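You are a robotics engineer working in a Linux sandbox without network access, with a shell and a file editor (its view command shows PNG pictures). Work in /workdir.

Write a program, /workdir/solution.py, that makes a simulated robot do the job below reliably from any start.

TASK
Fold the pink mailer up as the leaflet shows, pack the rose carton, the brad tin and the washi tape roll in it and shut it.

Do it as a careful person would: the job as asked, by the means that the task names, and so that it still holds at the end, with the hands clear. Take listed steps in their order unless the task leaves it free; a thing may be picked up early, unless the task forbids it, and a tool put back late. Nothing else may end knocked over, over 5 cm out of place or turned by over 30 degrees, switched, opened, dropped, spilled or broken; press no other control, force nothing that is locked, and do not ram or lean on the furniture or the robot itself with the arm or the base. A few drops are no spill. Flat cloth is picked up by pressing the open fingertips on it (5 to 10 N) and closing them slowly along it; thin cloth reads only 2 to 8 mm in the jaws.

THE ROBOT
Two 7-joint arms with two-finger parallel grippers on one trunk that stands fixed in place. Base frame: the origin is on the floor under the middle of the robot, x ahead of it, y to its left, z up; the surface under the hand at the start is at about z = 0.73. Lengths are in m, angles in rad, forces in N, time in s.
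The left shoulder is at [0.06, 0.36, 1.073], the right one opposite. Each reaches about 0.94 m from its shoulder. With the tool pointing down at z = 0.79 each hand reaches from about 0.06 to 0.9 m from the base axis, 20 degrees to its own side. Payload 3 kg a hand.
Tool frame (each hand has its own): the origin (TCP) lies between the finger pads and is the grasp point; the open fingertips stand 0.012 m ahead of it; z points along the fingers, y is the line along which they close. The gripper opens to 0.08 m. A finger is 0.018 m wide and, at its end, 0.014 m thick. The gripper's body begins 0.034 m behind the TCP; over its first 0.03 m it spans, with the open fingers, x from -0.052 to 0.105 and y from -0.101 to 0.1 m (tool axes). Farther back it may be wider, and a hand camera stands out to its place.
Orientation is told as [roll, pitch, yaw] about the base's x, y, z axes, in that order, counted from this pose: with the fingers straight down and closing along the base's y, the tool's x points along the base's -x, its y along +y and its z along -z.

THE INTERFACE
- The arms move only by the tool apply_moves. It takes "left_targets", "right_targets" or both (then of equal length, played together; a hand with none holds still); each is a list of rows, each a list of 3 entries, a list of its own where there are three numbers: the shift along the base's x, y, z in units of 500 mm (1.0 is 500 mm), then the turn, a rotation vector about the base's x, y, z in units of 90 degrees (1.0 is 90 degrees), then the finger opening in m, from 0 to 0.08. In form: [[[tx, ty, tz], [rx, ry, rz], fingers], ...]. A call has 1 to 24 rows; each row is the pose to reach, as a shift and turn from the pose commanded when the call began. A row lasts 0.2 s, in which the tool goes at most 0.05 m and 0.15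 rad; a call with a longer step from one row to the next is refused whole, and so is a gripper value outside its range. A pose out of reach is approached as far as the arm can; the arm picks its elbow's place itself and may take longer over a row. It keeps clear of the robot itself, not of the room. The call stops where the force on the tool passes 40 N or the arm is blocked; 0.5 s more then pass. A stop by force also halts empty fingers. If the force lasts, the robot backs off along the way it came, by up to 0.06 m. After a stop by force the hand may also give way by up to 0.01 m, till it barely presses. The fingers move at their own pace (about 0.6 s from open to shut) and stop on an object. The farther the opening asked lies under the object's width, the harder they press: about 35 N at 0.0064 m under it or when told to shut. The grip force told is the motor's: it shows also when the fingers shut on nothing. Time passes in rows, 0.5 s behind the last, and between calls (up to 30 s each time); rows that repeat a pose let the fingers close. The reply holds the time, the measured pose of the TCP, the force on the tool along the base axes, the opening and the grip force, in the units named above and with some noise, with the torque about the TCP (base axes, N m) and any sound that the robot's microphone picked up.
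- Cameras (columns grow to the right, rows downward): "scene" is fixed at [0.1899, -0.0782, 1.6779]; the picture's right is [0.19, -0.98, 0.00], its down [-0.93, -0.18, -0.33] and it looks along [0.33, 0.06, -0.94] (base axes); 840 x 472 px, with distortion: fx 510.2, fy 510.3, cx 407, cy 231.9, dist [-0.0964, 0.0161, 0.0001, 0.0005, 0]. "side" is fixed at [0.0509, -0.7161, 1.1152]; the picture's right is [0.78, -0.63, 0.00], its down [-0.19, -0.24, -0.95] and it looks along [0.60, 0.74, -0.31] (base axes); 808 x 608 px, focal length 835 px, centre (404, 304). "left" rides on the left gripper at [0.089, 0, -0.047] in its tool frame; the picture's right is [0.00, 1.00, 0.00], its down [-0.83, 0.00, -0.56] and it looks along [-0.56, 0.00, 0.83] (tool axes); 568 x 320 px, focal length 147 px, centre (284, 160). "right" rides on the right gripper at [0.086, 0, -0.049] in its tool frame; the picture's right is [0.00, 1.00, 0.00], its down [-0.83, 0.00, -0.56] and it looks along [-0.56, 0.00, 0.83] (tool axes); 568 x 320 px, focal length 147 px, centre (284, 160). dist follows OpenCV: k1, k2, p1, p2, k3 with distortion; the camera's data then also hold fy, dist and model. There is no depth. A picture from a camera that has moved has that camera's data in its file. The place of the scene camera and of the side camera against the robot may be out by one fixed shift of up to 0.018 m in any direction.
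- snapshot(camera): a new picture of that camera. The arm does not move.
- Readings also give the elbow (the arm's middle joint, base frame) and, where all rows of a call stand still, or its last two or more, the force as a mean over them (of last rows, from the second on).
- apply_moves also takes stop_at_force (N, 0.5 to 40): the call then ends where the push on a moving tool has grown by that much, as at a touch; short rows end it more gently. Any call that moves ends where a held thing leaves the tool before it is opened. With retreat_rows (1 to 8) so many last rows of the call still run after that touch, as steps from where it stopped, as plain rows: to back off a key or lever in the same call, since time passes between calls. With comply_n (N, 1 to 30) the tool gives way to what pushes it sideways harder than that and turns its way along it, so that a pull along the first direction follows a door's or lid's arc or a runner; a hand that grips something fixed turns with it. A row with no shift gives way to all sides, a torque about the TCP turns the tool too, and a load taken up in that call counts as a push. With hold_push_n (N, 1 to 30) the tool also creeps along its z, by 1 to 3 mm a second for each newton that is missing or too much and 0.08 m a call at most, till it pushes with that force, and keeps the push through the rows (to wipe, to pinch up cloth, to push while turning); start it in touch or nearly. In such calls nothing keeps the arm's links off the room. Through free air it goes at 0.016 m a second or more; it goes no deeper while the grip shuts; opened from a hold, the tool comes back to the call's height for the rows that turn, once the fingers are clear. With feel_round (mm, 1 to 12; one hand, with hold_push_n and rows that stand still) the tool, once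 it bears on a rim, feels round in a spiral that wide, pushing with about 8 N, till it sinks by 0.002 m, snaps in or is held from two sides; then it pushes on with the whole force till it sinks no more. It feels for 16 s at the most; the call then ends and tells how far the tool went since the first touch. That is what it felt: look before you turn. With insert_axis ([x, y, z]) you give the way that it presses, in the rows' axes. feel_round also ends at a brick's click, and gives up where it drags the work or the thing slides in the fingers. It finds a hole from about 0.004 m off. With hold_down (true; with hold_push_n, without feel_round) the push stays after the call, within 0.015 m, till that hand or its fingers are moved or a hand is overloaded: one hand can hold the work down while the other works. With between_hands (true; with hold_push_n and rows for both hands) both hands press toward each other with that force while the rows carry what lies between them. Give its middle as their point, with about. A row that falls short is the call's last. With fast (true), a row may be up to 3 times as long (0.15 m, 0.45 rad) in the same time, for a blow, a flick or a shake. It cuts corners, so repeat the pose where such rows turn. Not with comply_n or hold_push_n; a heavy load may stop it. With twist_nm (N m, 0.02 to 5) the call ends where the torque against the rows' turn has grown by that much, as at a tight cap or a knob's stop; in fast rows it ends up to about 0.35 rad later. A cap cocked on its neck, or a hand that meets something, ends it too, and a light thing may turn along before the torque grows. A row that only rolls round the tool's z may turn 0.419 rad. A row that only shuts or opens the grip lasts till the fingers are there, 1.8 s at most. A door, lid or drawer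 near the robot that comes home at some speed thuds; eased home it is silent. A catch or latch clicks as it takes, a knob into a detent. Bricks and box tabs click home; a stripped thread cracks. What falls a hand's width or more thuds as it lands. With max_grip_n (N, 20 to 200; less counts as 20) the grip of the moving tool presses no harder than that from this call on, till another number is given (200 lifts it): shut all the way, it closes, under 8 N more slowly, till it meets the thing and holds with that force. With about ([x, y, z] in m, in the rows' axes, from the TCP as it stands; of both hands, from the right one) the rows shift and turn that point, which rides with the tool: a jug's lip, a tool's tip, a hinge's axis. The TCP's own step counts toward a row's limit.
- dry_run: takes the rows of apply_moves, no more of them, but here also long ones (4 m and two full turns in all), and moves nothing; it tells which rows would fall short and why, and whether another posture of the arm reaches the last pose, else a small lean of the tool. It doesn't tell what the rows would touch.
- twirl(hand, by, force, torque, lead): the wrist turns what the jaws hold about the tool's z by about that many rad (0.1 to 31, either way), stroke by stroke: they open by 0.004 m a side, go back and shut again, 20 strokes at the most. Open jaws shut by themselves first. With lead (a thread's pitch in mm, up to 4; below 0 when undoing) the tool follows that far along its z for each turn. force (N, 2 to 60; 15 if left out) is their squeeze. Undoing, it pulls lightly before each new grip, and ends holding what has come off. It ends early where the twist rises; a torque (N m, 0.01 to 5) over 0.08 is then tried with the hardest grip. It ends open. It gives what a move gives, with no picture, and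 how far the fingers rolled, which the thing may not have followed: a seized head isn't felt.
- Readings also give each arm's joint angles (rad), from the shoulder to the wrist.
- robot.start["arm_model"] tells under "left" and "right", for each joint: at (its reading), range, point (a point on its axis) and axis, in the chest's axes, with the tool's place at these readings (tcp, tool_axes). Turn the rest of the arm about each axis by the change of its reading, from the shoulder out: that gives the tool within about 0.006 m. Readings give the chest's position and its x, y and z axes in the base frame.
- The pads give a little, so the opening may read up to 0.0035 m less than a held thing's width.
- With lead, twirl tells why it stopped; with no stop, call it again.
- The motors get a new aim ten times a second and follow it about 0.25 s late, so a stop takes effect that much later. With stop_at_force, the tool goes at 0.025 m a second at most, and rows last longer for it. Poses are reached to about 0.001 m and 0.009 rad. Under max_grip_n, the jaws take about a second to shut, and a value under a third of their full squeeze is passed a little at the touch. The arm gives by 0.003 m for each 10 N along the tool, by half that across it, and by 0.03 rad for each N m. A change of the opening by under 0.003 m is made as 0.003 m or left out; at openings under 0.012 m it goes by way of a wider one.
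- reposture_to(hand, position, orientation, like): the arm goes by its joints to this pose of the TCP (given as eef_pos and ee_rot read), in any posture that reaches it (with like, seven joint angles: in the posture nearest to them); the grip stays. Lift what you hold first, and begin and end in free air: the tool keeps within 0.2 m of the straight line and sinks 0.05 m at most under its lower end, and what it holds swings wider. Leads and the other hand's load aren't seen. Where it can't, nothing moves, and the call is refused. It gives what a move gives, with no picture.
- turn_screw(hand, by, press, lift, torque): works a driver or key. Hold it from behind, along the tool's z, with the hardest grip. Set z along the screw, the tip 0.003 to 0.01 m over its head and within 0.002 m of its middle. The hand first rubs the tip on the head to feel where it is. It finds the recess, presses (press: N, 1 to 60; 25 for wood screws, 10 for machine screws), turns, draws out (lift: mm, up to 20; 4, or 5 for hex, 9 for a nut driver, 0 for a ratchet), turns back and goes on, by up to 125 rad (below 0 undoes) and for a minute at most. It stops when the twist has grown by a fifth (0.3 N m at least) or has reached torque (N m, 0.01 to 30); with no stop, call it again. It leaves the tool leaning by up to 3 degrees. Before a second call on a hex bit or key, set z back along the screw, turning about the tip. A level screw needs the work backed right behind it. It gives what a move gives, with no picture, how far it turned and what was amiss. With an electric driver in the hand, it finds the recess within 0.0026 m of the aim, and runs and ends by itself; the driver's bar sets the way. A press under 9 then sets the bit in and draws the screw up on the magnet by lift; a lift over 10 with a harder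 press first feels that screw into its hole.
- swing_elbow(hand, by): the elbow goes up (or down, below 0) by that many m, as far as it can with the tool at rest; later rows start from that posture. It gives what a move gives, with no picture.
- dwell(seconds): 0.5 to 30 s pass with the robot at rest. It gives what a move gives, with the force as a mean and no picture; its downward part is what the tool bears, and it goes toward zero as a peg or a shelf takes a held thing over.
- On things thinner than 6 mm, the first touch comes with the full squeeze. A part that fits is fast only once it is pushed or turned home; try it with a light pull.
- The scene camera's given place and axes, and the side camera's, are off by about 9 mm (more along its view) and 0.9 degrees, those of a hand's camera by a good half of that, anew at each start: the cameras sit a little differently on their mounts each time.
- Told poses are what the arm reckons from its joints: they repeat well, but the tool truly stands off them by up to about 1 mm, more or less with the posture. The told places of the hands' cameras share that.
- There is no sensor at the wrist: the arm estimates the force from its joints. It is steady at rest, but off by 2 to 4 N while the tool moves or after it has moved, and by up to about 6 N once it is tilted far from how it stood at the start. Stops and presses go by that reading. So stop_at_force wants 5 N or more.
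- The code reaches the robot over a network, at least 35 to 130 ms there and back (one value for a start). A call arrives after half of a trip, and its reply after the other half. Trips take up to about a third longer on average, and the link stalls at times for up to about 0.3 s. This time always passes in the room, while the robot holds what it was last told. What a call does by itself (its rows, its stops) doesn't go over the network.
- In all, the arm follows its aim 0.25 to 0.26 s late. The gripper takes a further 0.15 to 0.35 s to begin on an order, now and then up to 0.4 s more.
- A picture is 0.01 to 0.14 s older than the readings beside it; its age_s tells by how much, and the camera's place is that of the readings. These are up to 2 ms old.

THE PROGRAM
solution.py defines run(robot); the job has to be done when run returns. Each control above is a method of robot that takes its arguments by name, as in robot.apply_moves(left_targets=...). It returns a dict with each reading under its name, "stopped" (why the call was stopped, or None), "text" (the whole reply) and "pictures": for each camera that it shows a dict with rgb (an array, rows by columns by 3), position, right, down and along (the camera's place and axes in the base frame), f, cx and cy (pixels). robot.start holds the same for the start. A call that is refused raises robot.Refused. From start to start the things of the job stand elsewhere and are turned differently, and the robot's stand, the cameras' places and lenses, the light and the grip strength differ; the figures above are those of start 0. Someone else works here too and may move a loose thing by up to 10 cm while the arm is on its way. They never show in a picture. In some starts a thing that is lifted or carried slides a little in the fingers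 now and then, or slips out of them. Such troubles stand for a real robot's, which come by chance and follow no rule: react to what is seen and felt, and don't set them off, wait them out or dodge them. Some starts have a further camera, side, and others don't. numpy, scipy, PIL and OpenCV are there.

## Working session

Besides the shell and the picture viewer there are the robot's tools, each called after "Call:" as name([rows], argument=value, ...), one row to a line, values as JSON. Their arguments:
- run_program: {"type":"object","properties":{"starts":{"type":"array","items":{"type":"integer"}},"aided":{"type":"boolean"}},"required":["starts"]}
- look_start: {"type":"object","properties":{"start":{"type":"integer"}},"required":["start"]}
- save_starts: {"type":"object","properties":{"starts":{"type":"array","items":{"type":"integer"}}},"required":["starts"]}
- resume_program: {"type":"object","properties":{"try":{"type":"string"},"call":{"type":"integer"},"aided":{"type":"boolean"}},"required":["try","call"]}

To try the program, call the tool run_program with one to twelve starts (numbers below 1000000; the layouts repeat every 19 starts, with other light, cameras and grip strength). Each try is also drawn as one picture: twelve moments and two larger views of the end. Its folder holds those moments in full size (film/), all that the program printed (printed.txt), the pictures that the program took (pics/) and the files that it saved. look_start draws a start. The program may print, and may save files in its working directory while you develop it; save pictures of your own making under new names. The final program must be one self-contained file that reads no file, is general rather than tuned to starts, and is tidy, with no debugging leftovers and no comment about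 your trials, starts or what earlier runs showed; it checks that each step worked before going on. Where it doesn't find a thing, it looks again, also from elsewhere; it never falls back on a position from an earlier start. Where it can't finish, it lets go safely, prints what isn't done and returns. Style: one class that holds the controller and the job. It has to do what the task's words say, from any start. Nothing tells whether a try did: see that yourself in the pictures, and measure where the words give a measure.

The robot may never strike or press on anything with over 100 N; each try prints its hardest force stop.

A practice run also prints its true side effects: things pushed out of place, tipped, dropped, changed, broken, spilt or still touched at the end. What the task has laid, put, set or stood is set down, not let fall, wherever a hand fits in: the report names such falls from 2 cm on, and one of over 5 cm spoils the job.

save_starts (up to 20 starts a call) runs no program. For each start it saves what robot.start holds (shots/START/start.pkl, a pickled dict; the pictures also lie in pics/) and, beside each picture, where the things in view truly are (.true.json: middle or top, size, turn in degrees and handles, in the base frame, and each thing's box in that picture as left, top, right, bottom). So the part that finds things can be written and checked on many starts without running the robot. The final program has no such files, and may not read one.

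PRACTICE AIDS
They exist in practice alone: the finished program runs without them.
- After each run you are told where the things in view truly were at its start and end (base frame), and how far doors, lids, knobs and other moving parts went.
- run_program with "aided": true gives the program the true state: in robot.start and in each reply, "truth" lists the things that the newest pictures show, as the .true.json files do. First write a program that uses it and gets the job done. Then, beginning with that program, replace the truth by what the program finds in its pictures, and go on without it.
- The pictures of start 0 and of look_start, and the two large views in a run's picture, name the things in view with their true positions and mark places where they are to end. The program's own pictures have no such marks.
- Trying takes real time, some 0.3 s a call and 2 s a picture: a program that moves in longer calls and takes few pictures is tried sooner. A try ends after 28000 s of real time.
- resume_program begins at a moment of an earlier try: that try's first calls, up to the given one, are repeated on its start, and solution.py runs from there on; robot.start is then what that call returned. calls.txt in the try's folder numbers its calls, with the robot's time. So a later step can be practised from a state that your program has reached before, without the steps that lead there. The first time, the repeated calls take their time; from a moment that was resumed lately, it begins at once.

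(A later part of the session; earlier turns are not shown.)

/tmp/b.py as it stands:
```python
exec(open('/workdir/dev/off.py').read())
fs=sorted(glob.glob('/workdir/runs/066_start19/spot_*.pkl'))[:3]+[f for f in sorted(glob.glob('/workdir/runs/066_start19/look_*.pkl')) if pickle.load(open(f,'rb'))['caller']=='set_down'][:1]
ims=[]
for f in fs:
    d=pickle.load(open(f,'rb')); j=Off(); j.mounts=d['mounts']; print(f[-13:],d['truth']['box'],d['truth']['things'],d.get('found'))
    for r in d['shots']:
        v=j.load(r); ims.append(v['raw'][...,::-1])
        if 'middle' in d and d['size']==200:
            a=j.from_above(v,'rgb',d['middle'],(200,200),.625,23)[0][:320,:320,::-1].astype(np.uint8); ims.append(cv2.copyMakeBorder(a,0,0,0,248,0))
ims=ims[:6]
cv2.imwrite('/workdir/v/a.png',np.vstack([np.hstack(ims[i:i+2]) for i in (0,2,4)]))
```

```bash
cd /workdir; cat src/6_shut.py; ls dev
```

```text
    # ------------------------------------------------------------------ packing

    def in_box(self, place):
        return (rz(-self.box[2]) @ (vec(*place[:2], 0) - vec(*self.box[:2], 0)))[:2]

    def inside(self, place):
        return bool(np.all(np.abs(self.in_box(place)) < (66, 42)))

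    def packing_spot(self):
        return vec(*self.free_spot((480, -60), 70, 185, 200, 260, nearest=465), self.box[2] + wrap(-90 - self.box[2]))

    def overlook(self, place, height, size):
        """Look for the things from nearly straight above a place."""
        eye = place[0], place[1] + .3 * height, height
        self.swing_to('left', touching(eye, rz(-90) @ DOWN, (89, 0, -47), 80), 35)
        self.spot_things(place, size)

    def find_thing(self, name):
        """Look for a thing on the board, in the mailer and all round it, unless it has been seen lately."""
        offsets = (0, 0), (0, 190), (130, 300), (-90, 300), (0, 430), (-110, 60)
        for place in ([] if self.board is None else [self.board]) + [self.box[:2] + offset for offset in offsets]:
            if name not in self.things:
                self.overlook(place, 300, 400)
        if name not in self.things:
            raise RuntimeError(f'the {name} was not found')

    def grasp_frame(self, name):
        """A frame at a thing, with its X along the line on which the fingers have room to come down and close."""
        def room(turn):
            fingers = [place[:2] + (rz(self.box[2] + turn) @ vec(way, 0, 0))[:2] for way in (-38, 38)]
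            others = [other[:2] for key, other in self.things.items() if key != name]
            return min(5, *[np.linalg.norm(finger - other) - 38 for finger in fingers for other in others],
                       *[(np.abs(self.in_box(finger)) - (97, 67)).max() for finger in fingers])

        place = self.things[name]
        if name == 'rose carton':
            return vec(*place[:2], self.box[2] + wrap(place[2] + 135 - self.box[2], 180) - 45)
        return vec(*place[:2], self.box[2] + (0 if self.inside(place) else max((0, -45, 45, -80, -100), key=room)))

    def holding(self, name, place, floor, opening=0):
        """The pose in which the hand holds a thing that stands at this place and height."""
        offset, tilt = STOWING[name]['grip']
        return touching((place[0], place[1] + offset, floor + 11.5), rx(tilt) @ rz(90) @ DOWN, (0, 0, 12), opening)

    def pick_up(self, name):
        """Take a thing lightly by its upper half, and tell the pose in which it was taken."""
        def above(height, room=18):
            pose = self.holding(name, (0, 0), self.things[name][3] + height, THINGS[name][1] + room)
            return self.world(pose, box=self.grasp_frame(name))

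        within = self.inside(self.things[name])
        self.swing_to('left', above(90), 25)
        for _ in range(0 if within else 4):
            hover, expected = above(55), self.things.pop(name)
            self.move({'left': [hover]})
            self.spot_things(expected, 280)
            if name not in self.things:
                raise RuntimeError(f'the {name} is no longer where it was')
            if np.linalg.norm(above(55)[0] - hover[0]) < 15:
                break
        near, grasp = (above(height, 8 if within else 18) for height in (50 if within else 16, 0))
        del self.things[name]
        self.move({'left': [near]}, step=25)
        if self.lower('left', grasp) > 3:
            raise RuntimeError(f'the fingers did not get down beside the {name}')
        self.move({'left': jaws(grasp, 0, 0)}, max_grip_n=20)
        if abs(self.measured('left')[2] - THINGS[name][1]) > 6:
            raise RuntimeError(f'the jaws did not close on the {name}')
        return jaws(grasp, 0)[0]

    def set_down(self, name, grasp):
        """Carry the thing low to the box, lift it over the wall into the free part, and slide it to its place."""
        over, goal = STOWING[name]['over'], STOWING[name]['goal']
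        if self.in_box(grasp[0])[0] < -160:
            self.move({'left': [shifted(grasp, z=28), self.world(self.holding(name, (-150, over[1]), 34))]}, step=25)
        self.lift('left', 100 - self.aim['left'][0][2], step=25)
        self.go('left', [self.holding(name, over, 78)], step=25)
        self.look()
        self.go('left', [self.holding(name, over, floor) for floor in (78, 32)], step=20)
        high = self.lower('left', self.world(self.holding(name, over, 5)))
        if high > 9 or self.measured('left')[2] < 30:
            raise RuntimeError(f'the {name} did not get down into the box')
        self.go('left', [self.holding(name, place, high + floor) for place, floor in ((over, 5.5), (goal, 5), (goal, 3.7))],
                step=4)

    def stow(self, name):
        """Put a thing into the box, or back where it was if it does not go in."""
        def release(room):
            self.laden = False
            loose = jaws(self.aim['left'], THINGS[name][1] + room)[0]
            self.move({'left': [loose] * 3 + [shifted(loose, z=85)]}, step=20)
            self.move({'left': jaws(self.aim['left'], 0, 0, 0)}, max_grip_n=200)

        grasp = self.pick_up(name)
        self.laden = True
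        try:
            self.set_down(name, grasp)
        except RuntimeError:
            if self.measured('left')[2] > 30:
                self.lift('left', 100 - self.aim['left'][0][2], step=25)
                self.move({'left': [shifted(grasp, z=100 - grasp[0][2]), shifted(grasp, z=12)]}, step=25)
                self.lower('left', grasp)
                release(8)
            raise
        release(4)
        if name == 'rose carton':
            self.go('left', [self.holding(name, (22, 26), floor) for floor in (50, 3.5)], step=20)
            self.go('left', [self.holding(name, (-4.5, 26), 3.5)], step=5)
            self.go('left', [self.holding(name, (6, 26), floor) for floor in (3.5, 90)], step=30)

    def stowed(self, name):
        """Whether a thing was seen in the box, at its place or where no grip could bring it nearer."""
        if name not in self.things or not self.inside(self.things[name]):
            return False
        place = self.in_box(self.things[name])
        return abs(place[0]) > 26 or name != 'rose carton' and np.linalg.norm(place - STOWING[name]['goal']) < 9

    def pack(self, name):
        """Put a thing into the box, and see that it is there."""
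        self.find_thing(name)
        if not self.stowed(name):
            self.stow(name)
            self.overlook(self.box, 230, 200)
            self.look()
        if self.stowed(name):
            self.packed.add(name)

    # ------------------------------------------------------------------ shutting

    @staticmethod
    def on_lid(angle, pose):
        """A pose given from the middle of the lid's crease, with y along the lid and z off its inner face."""
        axes, shift = panel_frames({'back': 90.5, 'lid': angle - .5})['lid']
        return axes @ (pose[0] + vec(0, 104.4, CARD / 2)) + shift, axes @ pose[1], pose[2]

    def fold_flaps(self):
        """Crease the tuck so that it stays springy, and squeeze both wings flat so that they stay square."""
        def by_wing(angle, opening=0):
            return vec(72, 0, 0) + ry(-angle) @ vec(31, 62, 0), ry(-angle) @ rz(-58) @ rx(90), opening

        def by_tuck(angle, opening=0):
            return vec(20, 99.6, 0) + rx(angle) @ vec(0, 38, 0), rx(angle + 90), opening

        def over_wing(x, z, opening):
            return touching((x, 62, z), rz(-66) @ rx(90), (-8.7, opening / 2, 11.7), opening)

        def at_edge(angle, gap=0):
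            return over_wing(73.5 + 42 * cos(angle) + gap, 42 * sin(angle) - interp(angle, (47, 90), (5, 10)), 46)

        def go(side, lid, poses, **options):
            self.go(SIDES[side], [self.on_lid(lid, pose) for pose in poses], side, **options)

        def together(paths, **options):
            self.move({SIDES[side]: [self.world(self.on_lid(*pair), side) for pair in path]
                       for side, path in paths.items()}, **options)

        def take_wing(side, lid):
            grip = self.on_lid(lid, by_wing(wings[side], 50))
            self.swing_to(SIDES[side], self.world(drawn_back(grip, 70), side), 25)
            self.go(SIDES[side], [grip], side, step=20)
            self.pinch(SIDES[side], grip, side)

        def crease_tuck(side):
            go(-side, -15, [by_wing(wings[-side])])
            self.swing_to(SIDES[side], self.world(self.on_lid(-15, drawn_back(by_tuck(0, 40), 60)), side))
            go(side, -15, [by_tuck(0, 40)], step=20)
            self.pinch(SIDES[side], self.on_lid(-15, by_tuck(0, 40)), side)
            bends = [(interp(a, (0, 84), (-15, -40)), a) for a in sweep(0, 84, 8) + [70, 56, 42]]
            together({-side: [(lid, by_wing(wings[-side])) for lid, _ in bends],
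                      side: [(lid, by_tuck(a)) for lid, a in bends]})
            self.folds['tuck'], clear = 38, drawn_back(by_tuck(42, 25), 40)
            go(side, bends[-1][0], jaws(by_tuck(42), 15, 25, 25) + [clear, shifted(clear, x=100)], step=25)

        def flatten_wing(side):
            name, first = f'{SIDES[side]} wing', 35 if wings[side] < 75 else 88
            if wings[side] < 75:
                go(side, -35, [by_wing(a) for a in sweep(wings[side], 75, 9) + [62, 49, 36]] + jaws(by_wing(36), 15, 25, 25)
                   + [drawn_back(by_wing(36, 25), 36), at_edge(35, 22)], step=20)
                self.folds[name] = 35
            else:
                self.swing_to(SIDES[side], self.world(self.on_lid(-35, at_edge(first, 70)), side))
                go(side, -35, [at_edge(first, 22)], step=20)
            go(side, -35, [at_edge(first, 3)] + [at_edge(a) for a in [first] + sweep(first, 94, 7)], step=8)
            squeeze = (62, 30, 40), (54, 26, 32), (46, 20, 24), (42, 14, 17), (42, 8, 10)
            go(side, -35, [over_wing(*place) for place in squeeze] + jaws(over_wing(42, 6.5, 8), 0, 0, 0), step=5)
            if self.measured(SIDES[side])[2] < 4.3 or self.measured(SIDES[-side])[2] < 1.5:
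                raise RuntimeError(f'the {name} is not squeezed against the lid')
            self.folds[name] = 97

        wings = {side: self.folds[f'{hand} wing'] * (self.folds[f'{hand} wing'] > 12) for side, hand in SIDES.items()}
        keeper = -1 if wings[-1] < 75 else 1
        take_wing(keeper, max(self.folds['lid'], -40))
        if self.folds['tuck'] < 20:
            crease_tuck(-keeper)
        go(keeper, -35, [by_wing(wings[keeper])])
        if wings[-keeper] < 75:
            take_wing(-keeper, -35)
        flatten_wing(-keeper)
        flatten_wing(keeper)
        away = [(-35, over_wing(42, opening - 3, opening)) for opening in (20, 30, 42, 56)]
        away += [(-35, over_wing(100, 53, 56)), (-35, over_wing(160, 53, 56))]
        together(dict.fromkeys(SIDES, away), step=14)
        self.folds['lid'] = -35
        self.stand_back(*HANDS)
        self.look('lid', 'tuck', 'left wing', 'right wing')

    def shut_lid(self):
        """With the box pinned, swing the lid over, pinch the tuck in behind the front wall and press the lid home."""
        def pin(height, x=79):
            return touching((x, -17, height), ry(78) @ DOWN, (-8.7, 0, 11.7), 38)

        def shoving(lid, along=0, gap=0, x=-45):
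            axes = rx(90 + interp(lid, (-32, 0, 46), (-8, -38, -86)))
            return self.on_lid(lid, touching((x, along + interp(lid, (-32, 0), (94, 84)), -1.5 - gap), axes, (0, 14, 12), 0))

        def astride(lid, opening, slant, along=68):
            return self.on_lid(lid, touching((-45, along, -1.5), rx(90 + slant), (0, -opening / 2, 12), opening))

        def wedging(lid, tuck):
            span = vec(31.6 + 29 * cos(tuck) + 1.5 * sin(tuck), 29 * sin(tuck) - 1.5 * cos(tuck) + 1.5)
            return astride(lid, np.hypot(*span), -np.degrees(np.arctan2(*span)))

        lid = self.folds['lid']
        self.swing_to('right', self.world(shoving(lid, 8, 10, 170)))
        self.swing_to('left', self.world(pin(110, 140), -1), 40)
        self.look()
        self.pin_down('left', pin(56), 15, -1)
        self.go('right', [shoving(lid, 8, 10), shoving(lid, 0, 8)], step=30)
        self.go('right', [shoving(angle) for angle in [lid] + sweep(lid, 46, 5.3)])
        self.go('right', [astride(46, 0, -92, 70), astride(46, 30, -94, 69), astride(46, 58, -92), astride(46, 60, -82),
                          wedging(46, 36)])
        self.go('right', [wedging(interp(tuck, (38, 116), (46, 54)), tuck) for tuck in [38] + sweep(38, 116, 5)])
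        self.go('right', [wedging(angle, interp(angle, (65, 70), (116, 108))) for angle in sweep(54, 70, 1.8)])
        self.go('right', [astride(71, 44, -44), astride(72, 50, -56), astride(74, 50, -72), astride(75, 50, -84)])
        self.go('left', [pin(58)], -1, step=4)
        self.go('left', [pin(62, 110)], -1, step=10)
        self.go('right', [astride(76, 48, -96), astride(78, 30, -98), astride(80, 12, -96), astride(84, 12, -93),
                          shifted(astride(90, 12, -90), z=4)])
        self.press_down('right', self.force('right')[2] + 14, 20, step=2)
        self.lid_home = self.measured('right')[0][2] - self.world(astride(90, 12, -90))[0][2] < 2.5
        self.let_up('right')
        self.go('left', [pin(130, 160)], -1)
        self.folds.update({'lid': 90, 'tuck': 89})
        self.stand_back(*HANDS)
        self.look('lid')

b.py
bias.py
bias2.py
dr.py
e1.py
e10.py
e11.py
e12.py
e13.py
e14.py
e15.py
e16.py
e17.py
e18.py
e19.py
e2.py
e20.py
e21.py
e22.py
e23.py
e24.py
e25.py
e26.py
e27.py
e28.py
e3.py
e4.py
e5.py
e6.py
e7.py
e8.py
e9.py
fake.py
fit2.py
fitcoll.py
geo.py
hook.py
kin.py
l.py
lib.py
m.py
mk.sh
model.py
off.py
rect.py
replay.py
rp.py
scene.py
scene2.py
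shut.py
sp.py
sp2.py
sp3.py
sp4.py
stages.py
sub.py
t1.py
t2.py
t3.py
t4.py
t5.py
t6.py
t7.py
t8.py
v1.py
v2.py
x1.py
x2.py
xa.py
```

```bash
cd /workdir; cat dev/l.py; cat dev/hook.py; cat dev/b.py; ls runs | tail -15
```

```text
"""python3 dev/l.py RUN [all]  -> notable lines of each start's log"""
import sys,glob,re
for d in sorted(glob.glob('/workdir/runs/%s*'%sys.argv[1]),key=lambda d:int(d.split('start')[-1])):
    L=open(d+'/log.txt').read().split('\n'); print('#####',d.split('/')[-1])
    pat=sys.argv[2] if len(sys.argv)>2 else None
    for i,l in enumerate(L):
        nxt=L[i+1] if i+1<len(L) else ''
        l=re.sub(r' \(the readings.*?(\[|$)',r' \1',l); l=re.sub(r'; the commanded pose.*?(\[|$)',r' \1',l); l=re.sub(' +',' ',l)
        if pat:
            if re.search(pat,l): print(l[:230])
        elif 'OVERRIDE' in nxt or 'FAILED' in l or ('STOP' in l and 'left the tool' not in l) or 'trouble' in l or (l and l[0] not in ' =f') or l.startswith('fold'): print(l[:230])


# ====================================================================== DEV HOOK (not in the final program)
import pickle, time, base64, traceback, zlib
np.set_printoptions(precision=1, suppress=True, linewidth=220)
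TN = {'front': 'front wall', 'back': 'back wall', 'lid': 'lid', 'tuck': 'tuck flap'}
for _h in HANDS:
    TN.update({f'{_h} front ear': f'{_h} front ear', f'{_h} back ear': f'{_h} back ear', f'{_h} wing': f'{_h} lid wing',
               f'{_h} outer': f'{_h} outer wall', f'{_h} top': f'{_h} wall top', f'{_h} inner': f'{_h} inner wall'})
import builtins
_LOG = open('log.txt', 'w', buffering=1)
def print(*a): builtins.print(*a, file=_LOG)
def short(n): return ''.join(w[0].upper() for w in n.split()[:-1]) + n.split()[-1][:3]
def pack_shot(shot):
    d = dict(shot); d['rgb'] = cv2.imencode('.png', shot['rgb'])[1].tobytes(); return d
class Proxy:
    def __init__(s, r): s.r, s.n, s.start, s.Refused, s.T, s.t, s.peak = r, 0, r.start, r.Refused, {}, 0, 0
    def __getattr__(s, name):
        def call(**k):
            s.n += 1
            rep = getattr(s.r, name)(**k)
            if name == 'snapshot':
                s.shot = rep['pictures'][k['camera']]; t = rep.get('truth') or []
                if isinstance(t, dict): t = [x for v in t.values() for x in (v.get('things', []) if isinstance(v, dict) else v if isinstance(v, list) else [])]
                s.T.update({x['name']: x for x in t})
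            else:
                s.t = rep.get('clock', s.t)
                where = ' '.join('%s:%d' % (f.name, f.lineno) for f in traceback.extract_stack()[-6:-1] if f.name not in ('move', 'go', 'work', 'run', 'call', 'lift'))
                if rep['stopped']: print('   #%d STOP %s [%s]' % (s.n, rep['stopped'][:150], where))
                if 'heard' in rep['text']: print('   #%d %s' % (s.n, rep['text'][rep['text'].index('heard'):][:50].split('\n')[0]))
                f = [np.linalg.norm(rep[h + '_ft_force']) for h in HANDS]
                if DEV.get('heights') and min(rep[h + '_eef_pos'][2] for h in HANDS) < .747: print('   #%d z' % s.n, [round(rep[h + '_eef_pos'][2] * 1000 - 742, 1) for h in HANDS], [np.round(rep[h + '_ft_force']).tolist() for h in HANDS])
                if DEV.get('trace') and any(t in where for t in DEV['trace'].split(',')): print('   #%d' % s.n, where.split()[-1], ' '.join('%s z%.1f o%.1f g%.0f %s' % (h[0], rep[h + '_eef_pos'][2] * 1000 - 730, rep[h + '_opening'] * 1000, rep[h + '_grasp_force'], np.round(rep[h + '_ft_force']).astype(int)) for h in HANDS))
                for h in HANDS:
                    q = np.array(rep[h + '_joint angles']); lim = np.array(s.start['arm_model'][h]['range']) if 'arm_model' in s.start else None
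                    m = np.minimum(q - lim[:, 0], lim[:, 1] - q) if lim is not None else [9]
                    if min(m) < .12: print('   #%d LIMIT %s j%d %.2f [%s]' % (s.n, h, np.argmin(m) + 1, min(m), where))
                if max(f) > 26 or 'hold_push_n' in k: print('   #%d force %s [%s]' % (s.n, np.round(f), where))
            return rep
        return call
class Dev(MailerPacker):
    def __init__(s, robot):
        p = Proxy(robot)
        if DEV.get('state'):
            eye = (robot.start.get('pictures') or {}).get('scene'); extra = 0
            if eye is None: eye = robot.snapshot(camera='scene')['pictures']['scene']; extra = 1
            st = pickle.loads(zlib.decompress(base64.b64decode(min(DEV['state'], key=lambda k: np.linalg.norm(np.subtract(k[0], eye['position'])))[1]))); p.n = st.pop('call') + extra; s.skip = st.pop('what')
            if st['obstacles'] is not None:
                b, c, _ = st['obstacles']; st['obstacles'] = b, c + np.dstack([*np.meshgrid(5. * np.arange(b.shape[1]), 5. * np.arange(b.shape[0])), np.zeros(b.shape)])
            s.__dict__.update(st); s.robot = p; s.pattern, s.rim = s.sample_pattern()
        else: super().__init__(p); s.skip = None
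        s.shots = []
    def picture(s, camera):
        v = super().picture(camera); s.shots.append((camera, pack_shot(s.robot.shot), v['hands'])); v['shot'] = s.shots[-1]; return v
    def truth(s, extra=('scene',)):
        if not DEV.get('aided'): return None
        for c in extra: s.robot.snapshot(camera=c)
        T = s.robot.T; b = T.get('pink mailer')
        box = None if b is None else vec(b['centre'][0] * 1000, b['centre'][1] * 1000, s.box[2] + wrap(b['yaw'] - s.box[2]) if s.box is not None else b['yaw'])
        return dict(box=box, tilt=b and b['tilt'], folds={k: T['pink mailer ' + n]['now'] for k, n in TN.items() if 'pink mailer ' + n in T},
                    things={n: vec(T[n]['centre'][0] * 1000, T[n]['centre'][1] * 1000, T[n]['yaw'], T[n]['centre'][2] * 1000 - 730, T[n]['tilt']) for n in THINGS if n in T})
    def dump(s, kind, **d): pickle.dump(dict(d, mounts=s.mounts, call=s.robot.n), open('%s_%04d.pkl' % (kind, s.robot.n), 'wb'))
    def peek(s, tag, *cams):
        s.robot.T = {}; t = s.truth(cams or ('scene', 'left', 'right'))
        if t: print('   peek', tag, '#%d' % s.robot.n, t['box'] - s.box, t['tilt'], ' '.join('%s %.*f' % (short(k), 1 if DEV.get('fine') else 0, v) for k, v in t['folds'].items() if abs(v) > 2 and re.search(DEV.get('only', ''), short(k))), s.force('left').round(), s.force('right').round(),
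                    *(['%s z%.1f o%.1f g%.0f' % (h[0], s.measured(h)[0][2], s.measured(h)[2], s.reading[h + '_grasp_force']) for h in HANDS] if DEV.get('fine') else []))
    def look(s, *loose, **k):
        s.robot.T = {}; s.shots = []; before = s.box.copy(), dict(s.folds); err = None; t0 = time.process_time()
        try: super().look(*loose, **k)
        except RuntimeError as e: err = e
        dt = time.process_time() - t0; t = s.truth(()); caller = traceback.extract_stack()[-2].name
        s.dump('look', shots=s.shots, before=before, after=(s.box.copy(), dict(s.folds)), loose=loose, kw=k, truth=t, caller=caller, locked=set(s.locked))
        line = '  #%d t=%.0f %s %.1fs q=%.2f %s' % (s.robot.n, s.robot.t, caller, dt, s.quality, 'FAILED' if err else '')
        if t and t['box'] is not None:
            d = s.box - t['box']; bad = {n: s.folds[n] - v for n, v in t['folds'].items() if abs(s.folds[n] - v) > 4}
            print(line, t['box'], 'tilt %d' % t['tilt'] if t['tilt'] else '', 'moved', t['box'] - before[0], 'err', d, '|', ' '.join('%s %.0f' % (short(n), t['folds'][n]) for n in (loose if len(loose) < 9 else t['folds']) if n in t['folds']), '|', ' '.join('%s %.0f%+.0f' % (short(n), t['folds'][n], e) for n, e in bad.items()))
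            if DEV.get('override') and (err or np.abs(d).max() > 3 or any(abs(e) > 7 for e in bad.values())):
                print('     OVERRIDE'); err = None; s.folds.update(t['folds'])
                if np.abs(d).max() > 2: s.box = t['box']
        else: print(line, s.box, 'moved', s.box - before[0], ' '.join('%s %.0f' % (short(n), s.folds[n]) for n in loose))
        if err: raise err
    def go(s, *a, **k):
        super().go(*a, **k); f = traceback.extract_stack()[-2]
        if f.name in DEV.get('peek', '').split(','): s.peek('%s:%d' % (f.name, f.lineno))
    def fit_model(s, *a, **k): s.quality = super().fit_model(*a, **k); return s.quality
    def find_blank(s):
        if s.skip: return
        s.quality = 0; t0 = time.process_time()
        try: super().find_blank()
        finally:
            t = s.truth(); s.dump('find', shots=s.shots, box=s.box, truth=t)
            print('found', s.box, 'q=%.2f' % s.quality, '%.0fs' % (time.process_time() - t0), t and t['box'], {k: v.round(1).tolist() for k, v in s.mounts.items()}, s.board)
    def spot_things(s, middle, size):
        old = dict(s.things); s.shots = []; super().spot_things(middle, size); s.robot.T = {}; t = s.truth(('left', 'scene'))
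        f = {n: v for n, v in s.things.items() if old.get(n) is not v}
        s.dump('spot', shots=s.shots, middle=middle, size=size, found=f, truth=t, box=s.box)
        near = {n: v for n, v in (t['things'] if t else {}).items() if np.abs(v[:2] - middle[:2]).max() < size / 2 - 20}
        def err(n, v):
            e = v - t['things'][n][:4] + vec(0, 0, 0, THINGS[n][2] / 2); e[2] = wrap(e[2], 180) * ('carton' in n); return e.round(1).tolist()
        print('  #%d spot %d' % (s.robot.n, size), ' '.join('%s %s%s' % (n.split()[-1], 'err%s' % err(n, v) if t and n in t['things'] else v.round().tolist(), ' in%s' % s.in_box(v).round() if s.inside(v) else '') for n, v in f.items()), *(['MISSING', [n for n in near if n not in f]] if set(near) - set(f) else []))
    def next_step(s):
        step = super().next_step()
        if not step: return
        what = step[0]; st = {k: v for k, v in s.__dict__.items() if k not in ('robot', 'pattern', 'rim', 'shots', 'skip')}
        st['reading'] = {k: v for k, v in st['reading'].items() if k not in ('pictures', 'truth')}
        pickle.dump(dict(st, call=s.robot.n, what=what), open('state_%04d_%s.pkl' % (s.robot.n, what.replace(' ', '_')), 'wb'))
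        if DEV.get('until') == what: raise SystemExit
        print('== #%d t=%.0f %s' % (s.robot.n, s.robot.t, what)); return step
    def recover(s):
        s.peek('trouble')
        if DEV.get('norecover'): raise SystemExit
        super().recover()
def run(robot):
    try: Dev(robot).run()
    except SystemExit: print('dev end')
    except Exception: print(traceback.format_exc())
    builtins.print(open('log.txt').read().split('\n')[-2][:150])
"""python3 dev/b.py [final | aided override norecover until=... state=GLOB[,GLOB] extra=FILE]"""
import sys, glob, base64, pickle, zlib, json, os
import numpy as np
src=''.join(open(f).read()+('\n' if i<6 else '') for i,f in enumerate(sorted(glob.glob('/workdir/src/[1-7]*.py'))))
src=src.replace('\n\n\n\nclass','\n\n\nclass').replace('\n\n\n    # ---','\n\n    # ---')
if sys.argv[1:]!=['final']:
    D={}
    for a in sys.argv[1:]:
        k,_,v=a.partition('='); D[k]=v or True
    if 'state' in D:
        S=[]
        for g in D['state'].split(','):
            for f in sorted(glob.glob('/workdir/runs/'+g)):
                st=pickle.load(open(f,'rb')); d=os.path.dirname(f); n=d.split('start')[-1]
                if st.get('obstacles') is not None and len(st['obstacles'])==2: st['obstacles']=(st['obstacles'][0],st['obstacles'][1][0,0],0)
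                key=json.load(open(sorted(glob.glob('/workdir/runs/*_start%s/pics/*_scene.json'%n))[0]))['position']
                print('resume at',f[14:]); S.append((key,base64.b64encode(zlib.compress(pickle.dumps(st))).decode()))
        D['state']=S
    src+='\n\nDEV = %r\n'%D+open('/workdir/dev/hook.py').read()
    if 'extra' in D: src+='\n'+open('/workdir/'+D['extra']).read()
open('/workdir/solution.py','w').write(src)
compile(src,'solution.py','exec')
066_start35
066_start37
067_start19
068_start22
068_start24
068_start25
068_start28
068_start29
068_start32
068_start33
068_start34
068_start36
068_start39
068_start45
068_start54
```

```bash
cd /workdir; grep -n "pack\|While\|Not done" runs/068_start39/log.txt | cut -c1-260 | head -40; echo; grep -n "pack\|While\|Not done" runs/068_start45/log.txt | cut -c1-260 | head -40;  echo; grep -n "pack\|While\|Not done" runs/068_start34/log.txt | cut -c1-260 | head -40
```

```text
78:While trying to set the box out: the mailer is not seen as expected
81:== #430 t=568 pack the rose carton
86:  #466 t=608 pack 0.2s q=0.82  [495. -67. -90.]  moved [-1.3 -1.2  0. ] err [ 1.2  2.1 -0.1] |  | 
87:== #466 t=608 pack the brad tin
93:  #502 t=643 pack 0.2s q=0.80  [495. -67. -90.]  moved [-1.  -1.9  0.1] err [ 1.2  2.4 -0.1] |  | 
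94:== #502 t=643 pack the washi tape roll
99:While trying to pack the washi tape roll: stopped in row 7 (right hand): the force on the tool passed its limit at 48 N (the readings are from after the stop) (hand on the other arm); the commanded pose is now the measured one
104:Not done: the mailer is no longer found

83:== #410 t=550 pack the rose carton
86:   #425 STOP stopped in row 10 (left hand): the held thing left the tool; the commanded pose is now the measured one [pack:1303 stow:1278 set_down:1256]
87:While trying to pack the rose carton: stopped in row 10 (left hand): the held thing left the tool; the commanded pose is now the measured one
90:== #444 t=585 pack the rose carton
95:  #480 t=624 pack 0.2s q=0.79  [465. -90. -90.]  moved [-0.8 -1.   0.4] err [ 1.2  1.7 -0.4] |  | 
96:== #480 t=624 pack the brad tin
100:  #508 t=656 pack 0.2s q=0.79  [465. -90. -90.]  moved [-0.9 -1.5  0.5] err [ 1.5  1.6 -0.3] |  | 
101:== #508 t=656 pack the washi tape roll
106:While trying to pack the washi tape roll: stopped in row 7 (left hand): the force on the tool passed its limit at 50 N (the readings are from after the stop) (hand on the other arm); the commanded pose is now the measured one
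111:Not done: the mailer is no longer found

11:While trying to raise the front wall: stopped in row 18 (right hand): the force on the tool passed its limit at 56 N (the readings are from after the stop); the commanded pose is now the measured one
17:While trying to raise the front wall: stopped in row 17 (right hand): the force on the tool passed its limit at 48 N (the readings are from after the stop); the commanded pose is now the measured one
25:While trying to raise the back wall: stopped in row 8 (left hand): the force on the tool passed its limit at 40 N (the readings are from after the stop); the commanded pose is now the measured one
108:== #532 t=726 pack the rose carton
113:   #554 force [34. 34.] [pack:1303 stow:1281]
114:While trying to pack the rose carton: an arm fell short of its aim
120:== #588 t=797 pack the rose carton
128:While trying to pack the rose carton: the rose carton is no longer where it was
131:== #643 t=855 pack the rose carton
139:While trying to pack the rose carton: the rose carton is no longer where it was
142:== #698 t=914 pack the rose carton
150:While trying to pack the rose carton: the rose carton is no longer where it was
153:== #753 t=969 pack the rose carton
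161:While trying to pack the rose carton: the rose carton is no longer where it was
164:== #808 t=1025 pack the rose carton
172:While trying to pack the rose carton: the rose carton is no longer where it was
175:== #863 t=1080 pack the rose carton
176:Not done: could not pack the rose carton
```

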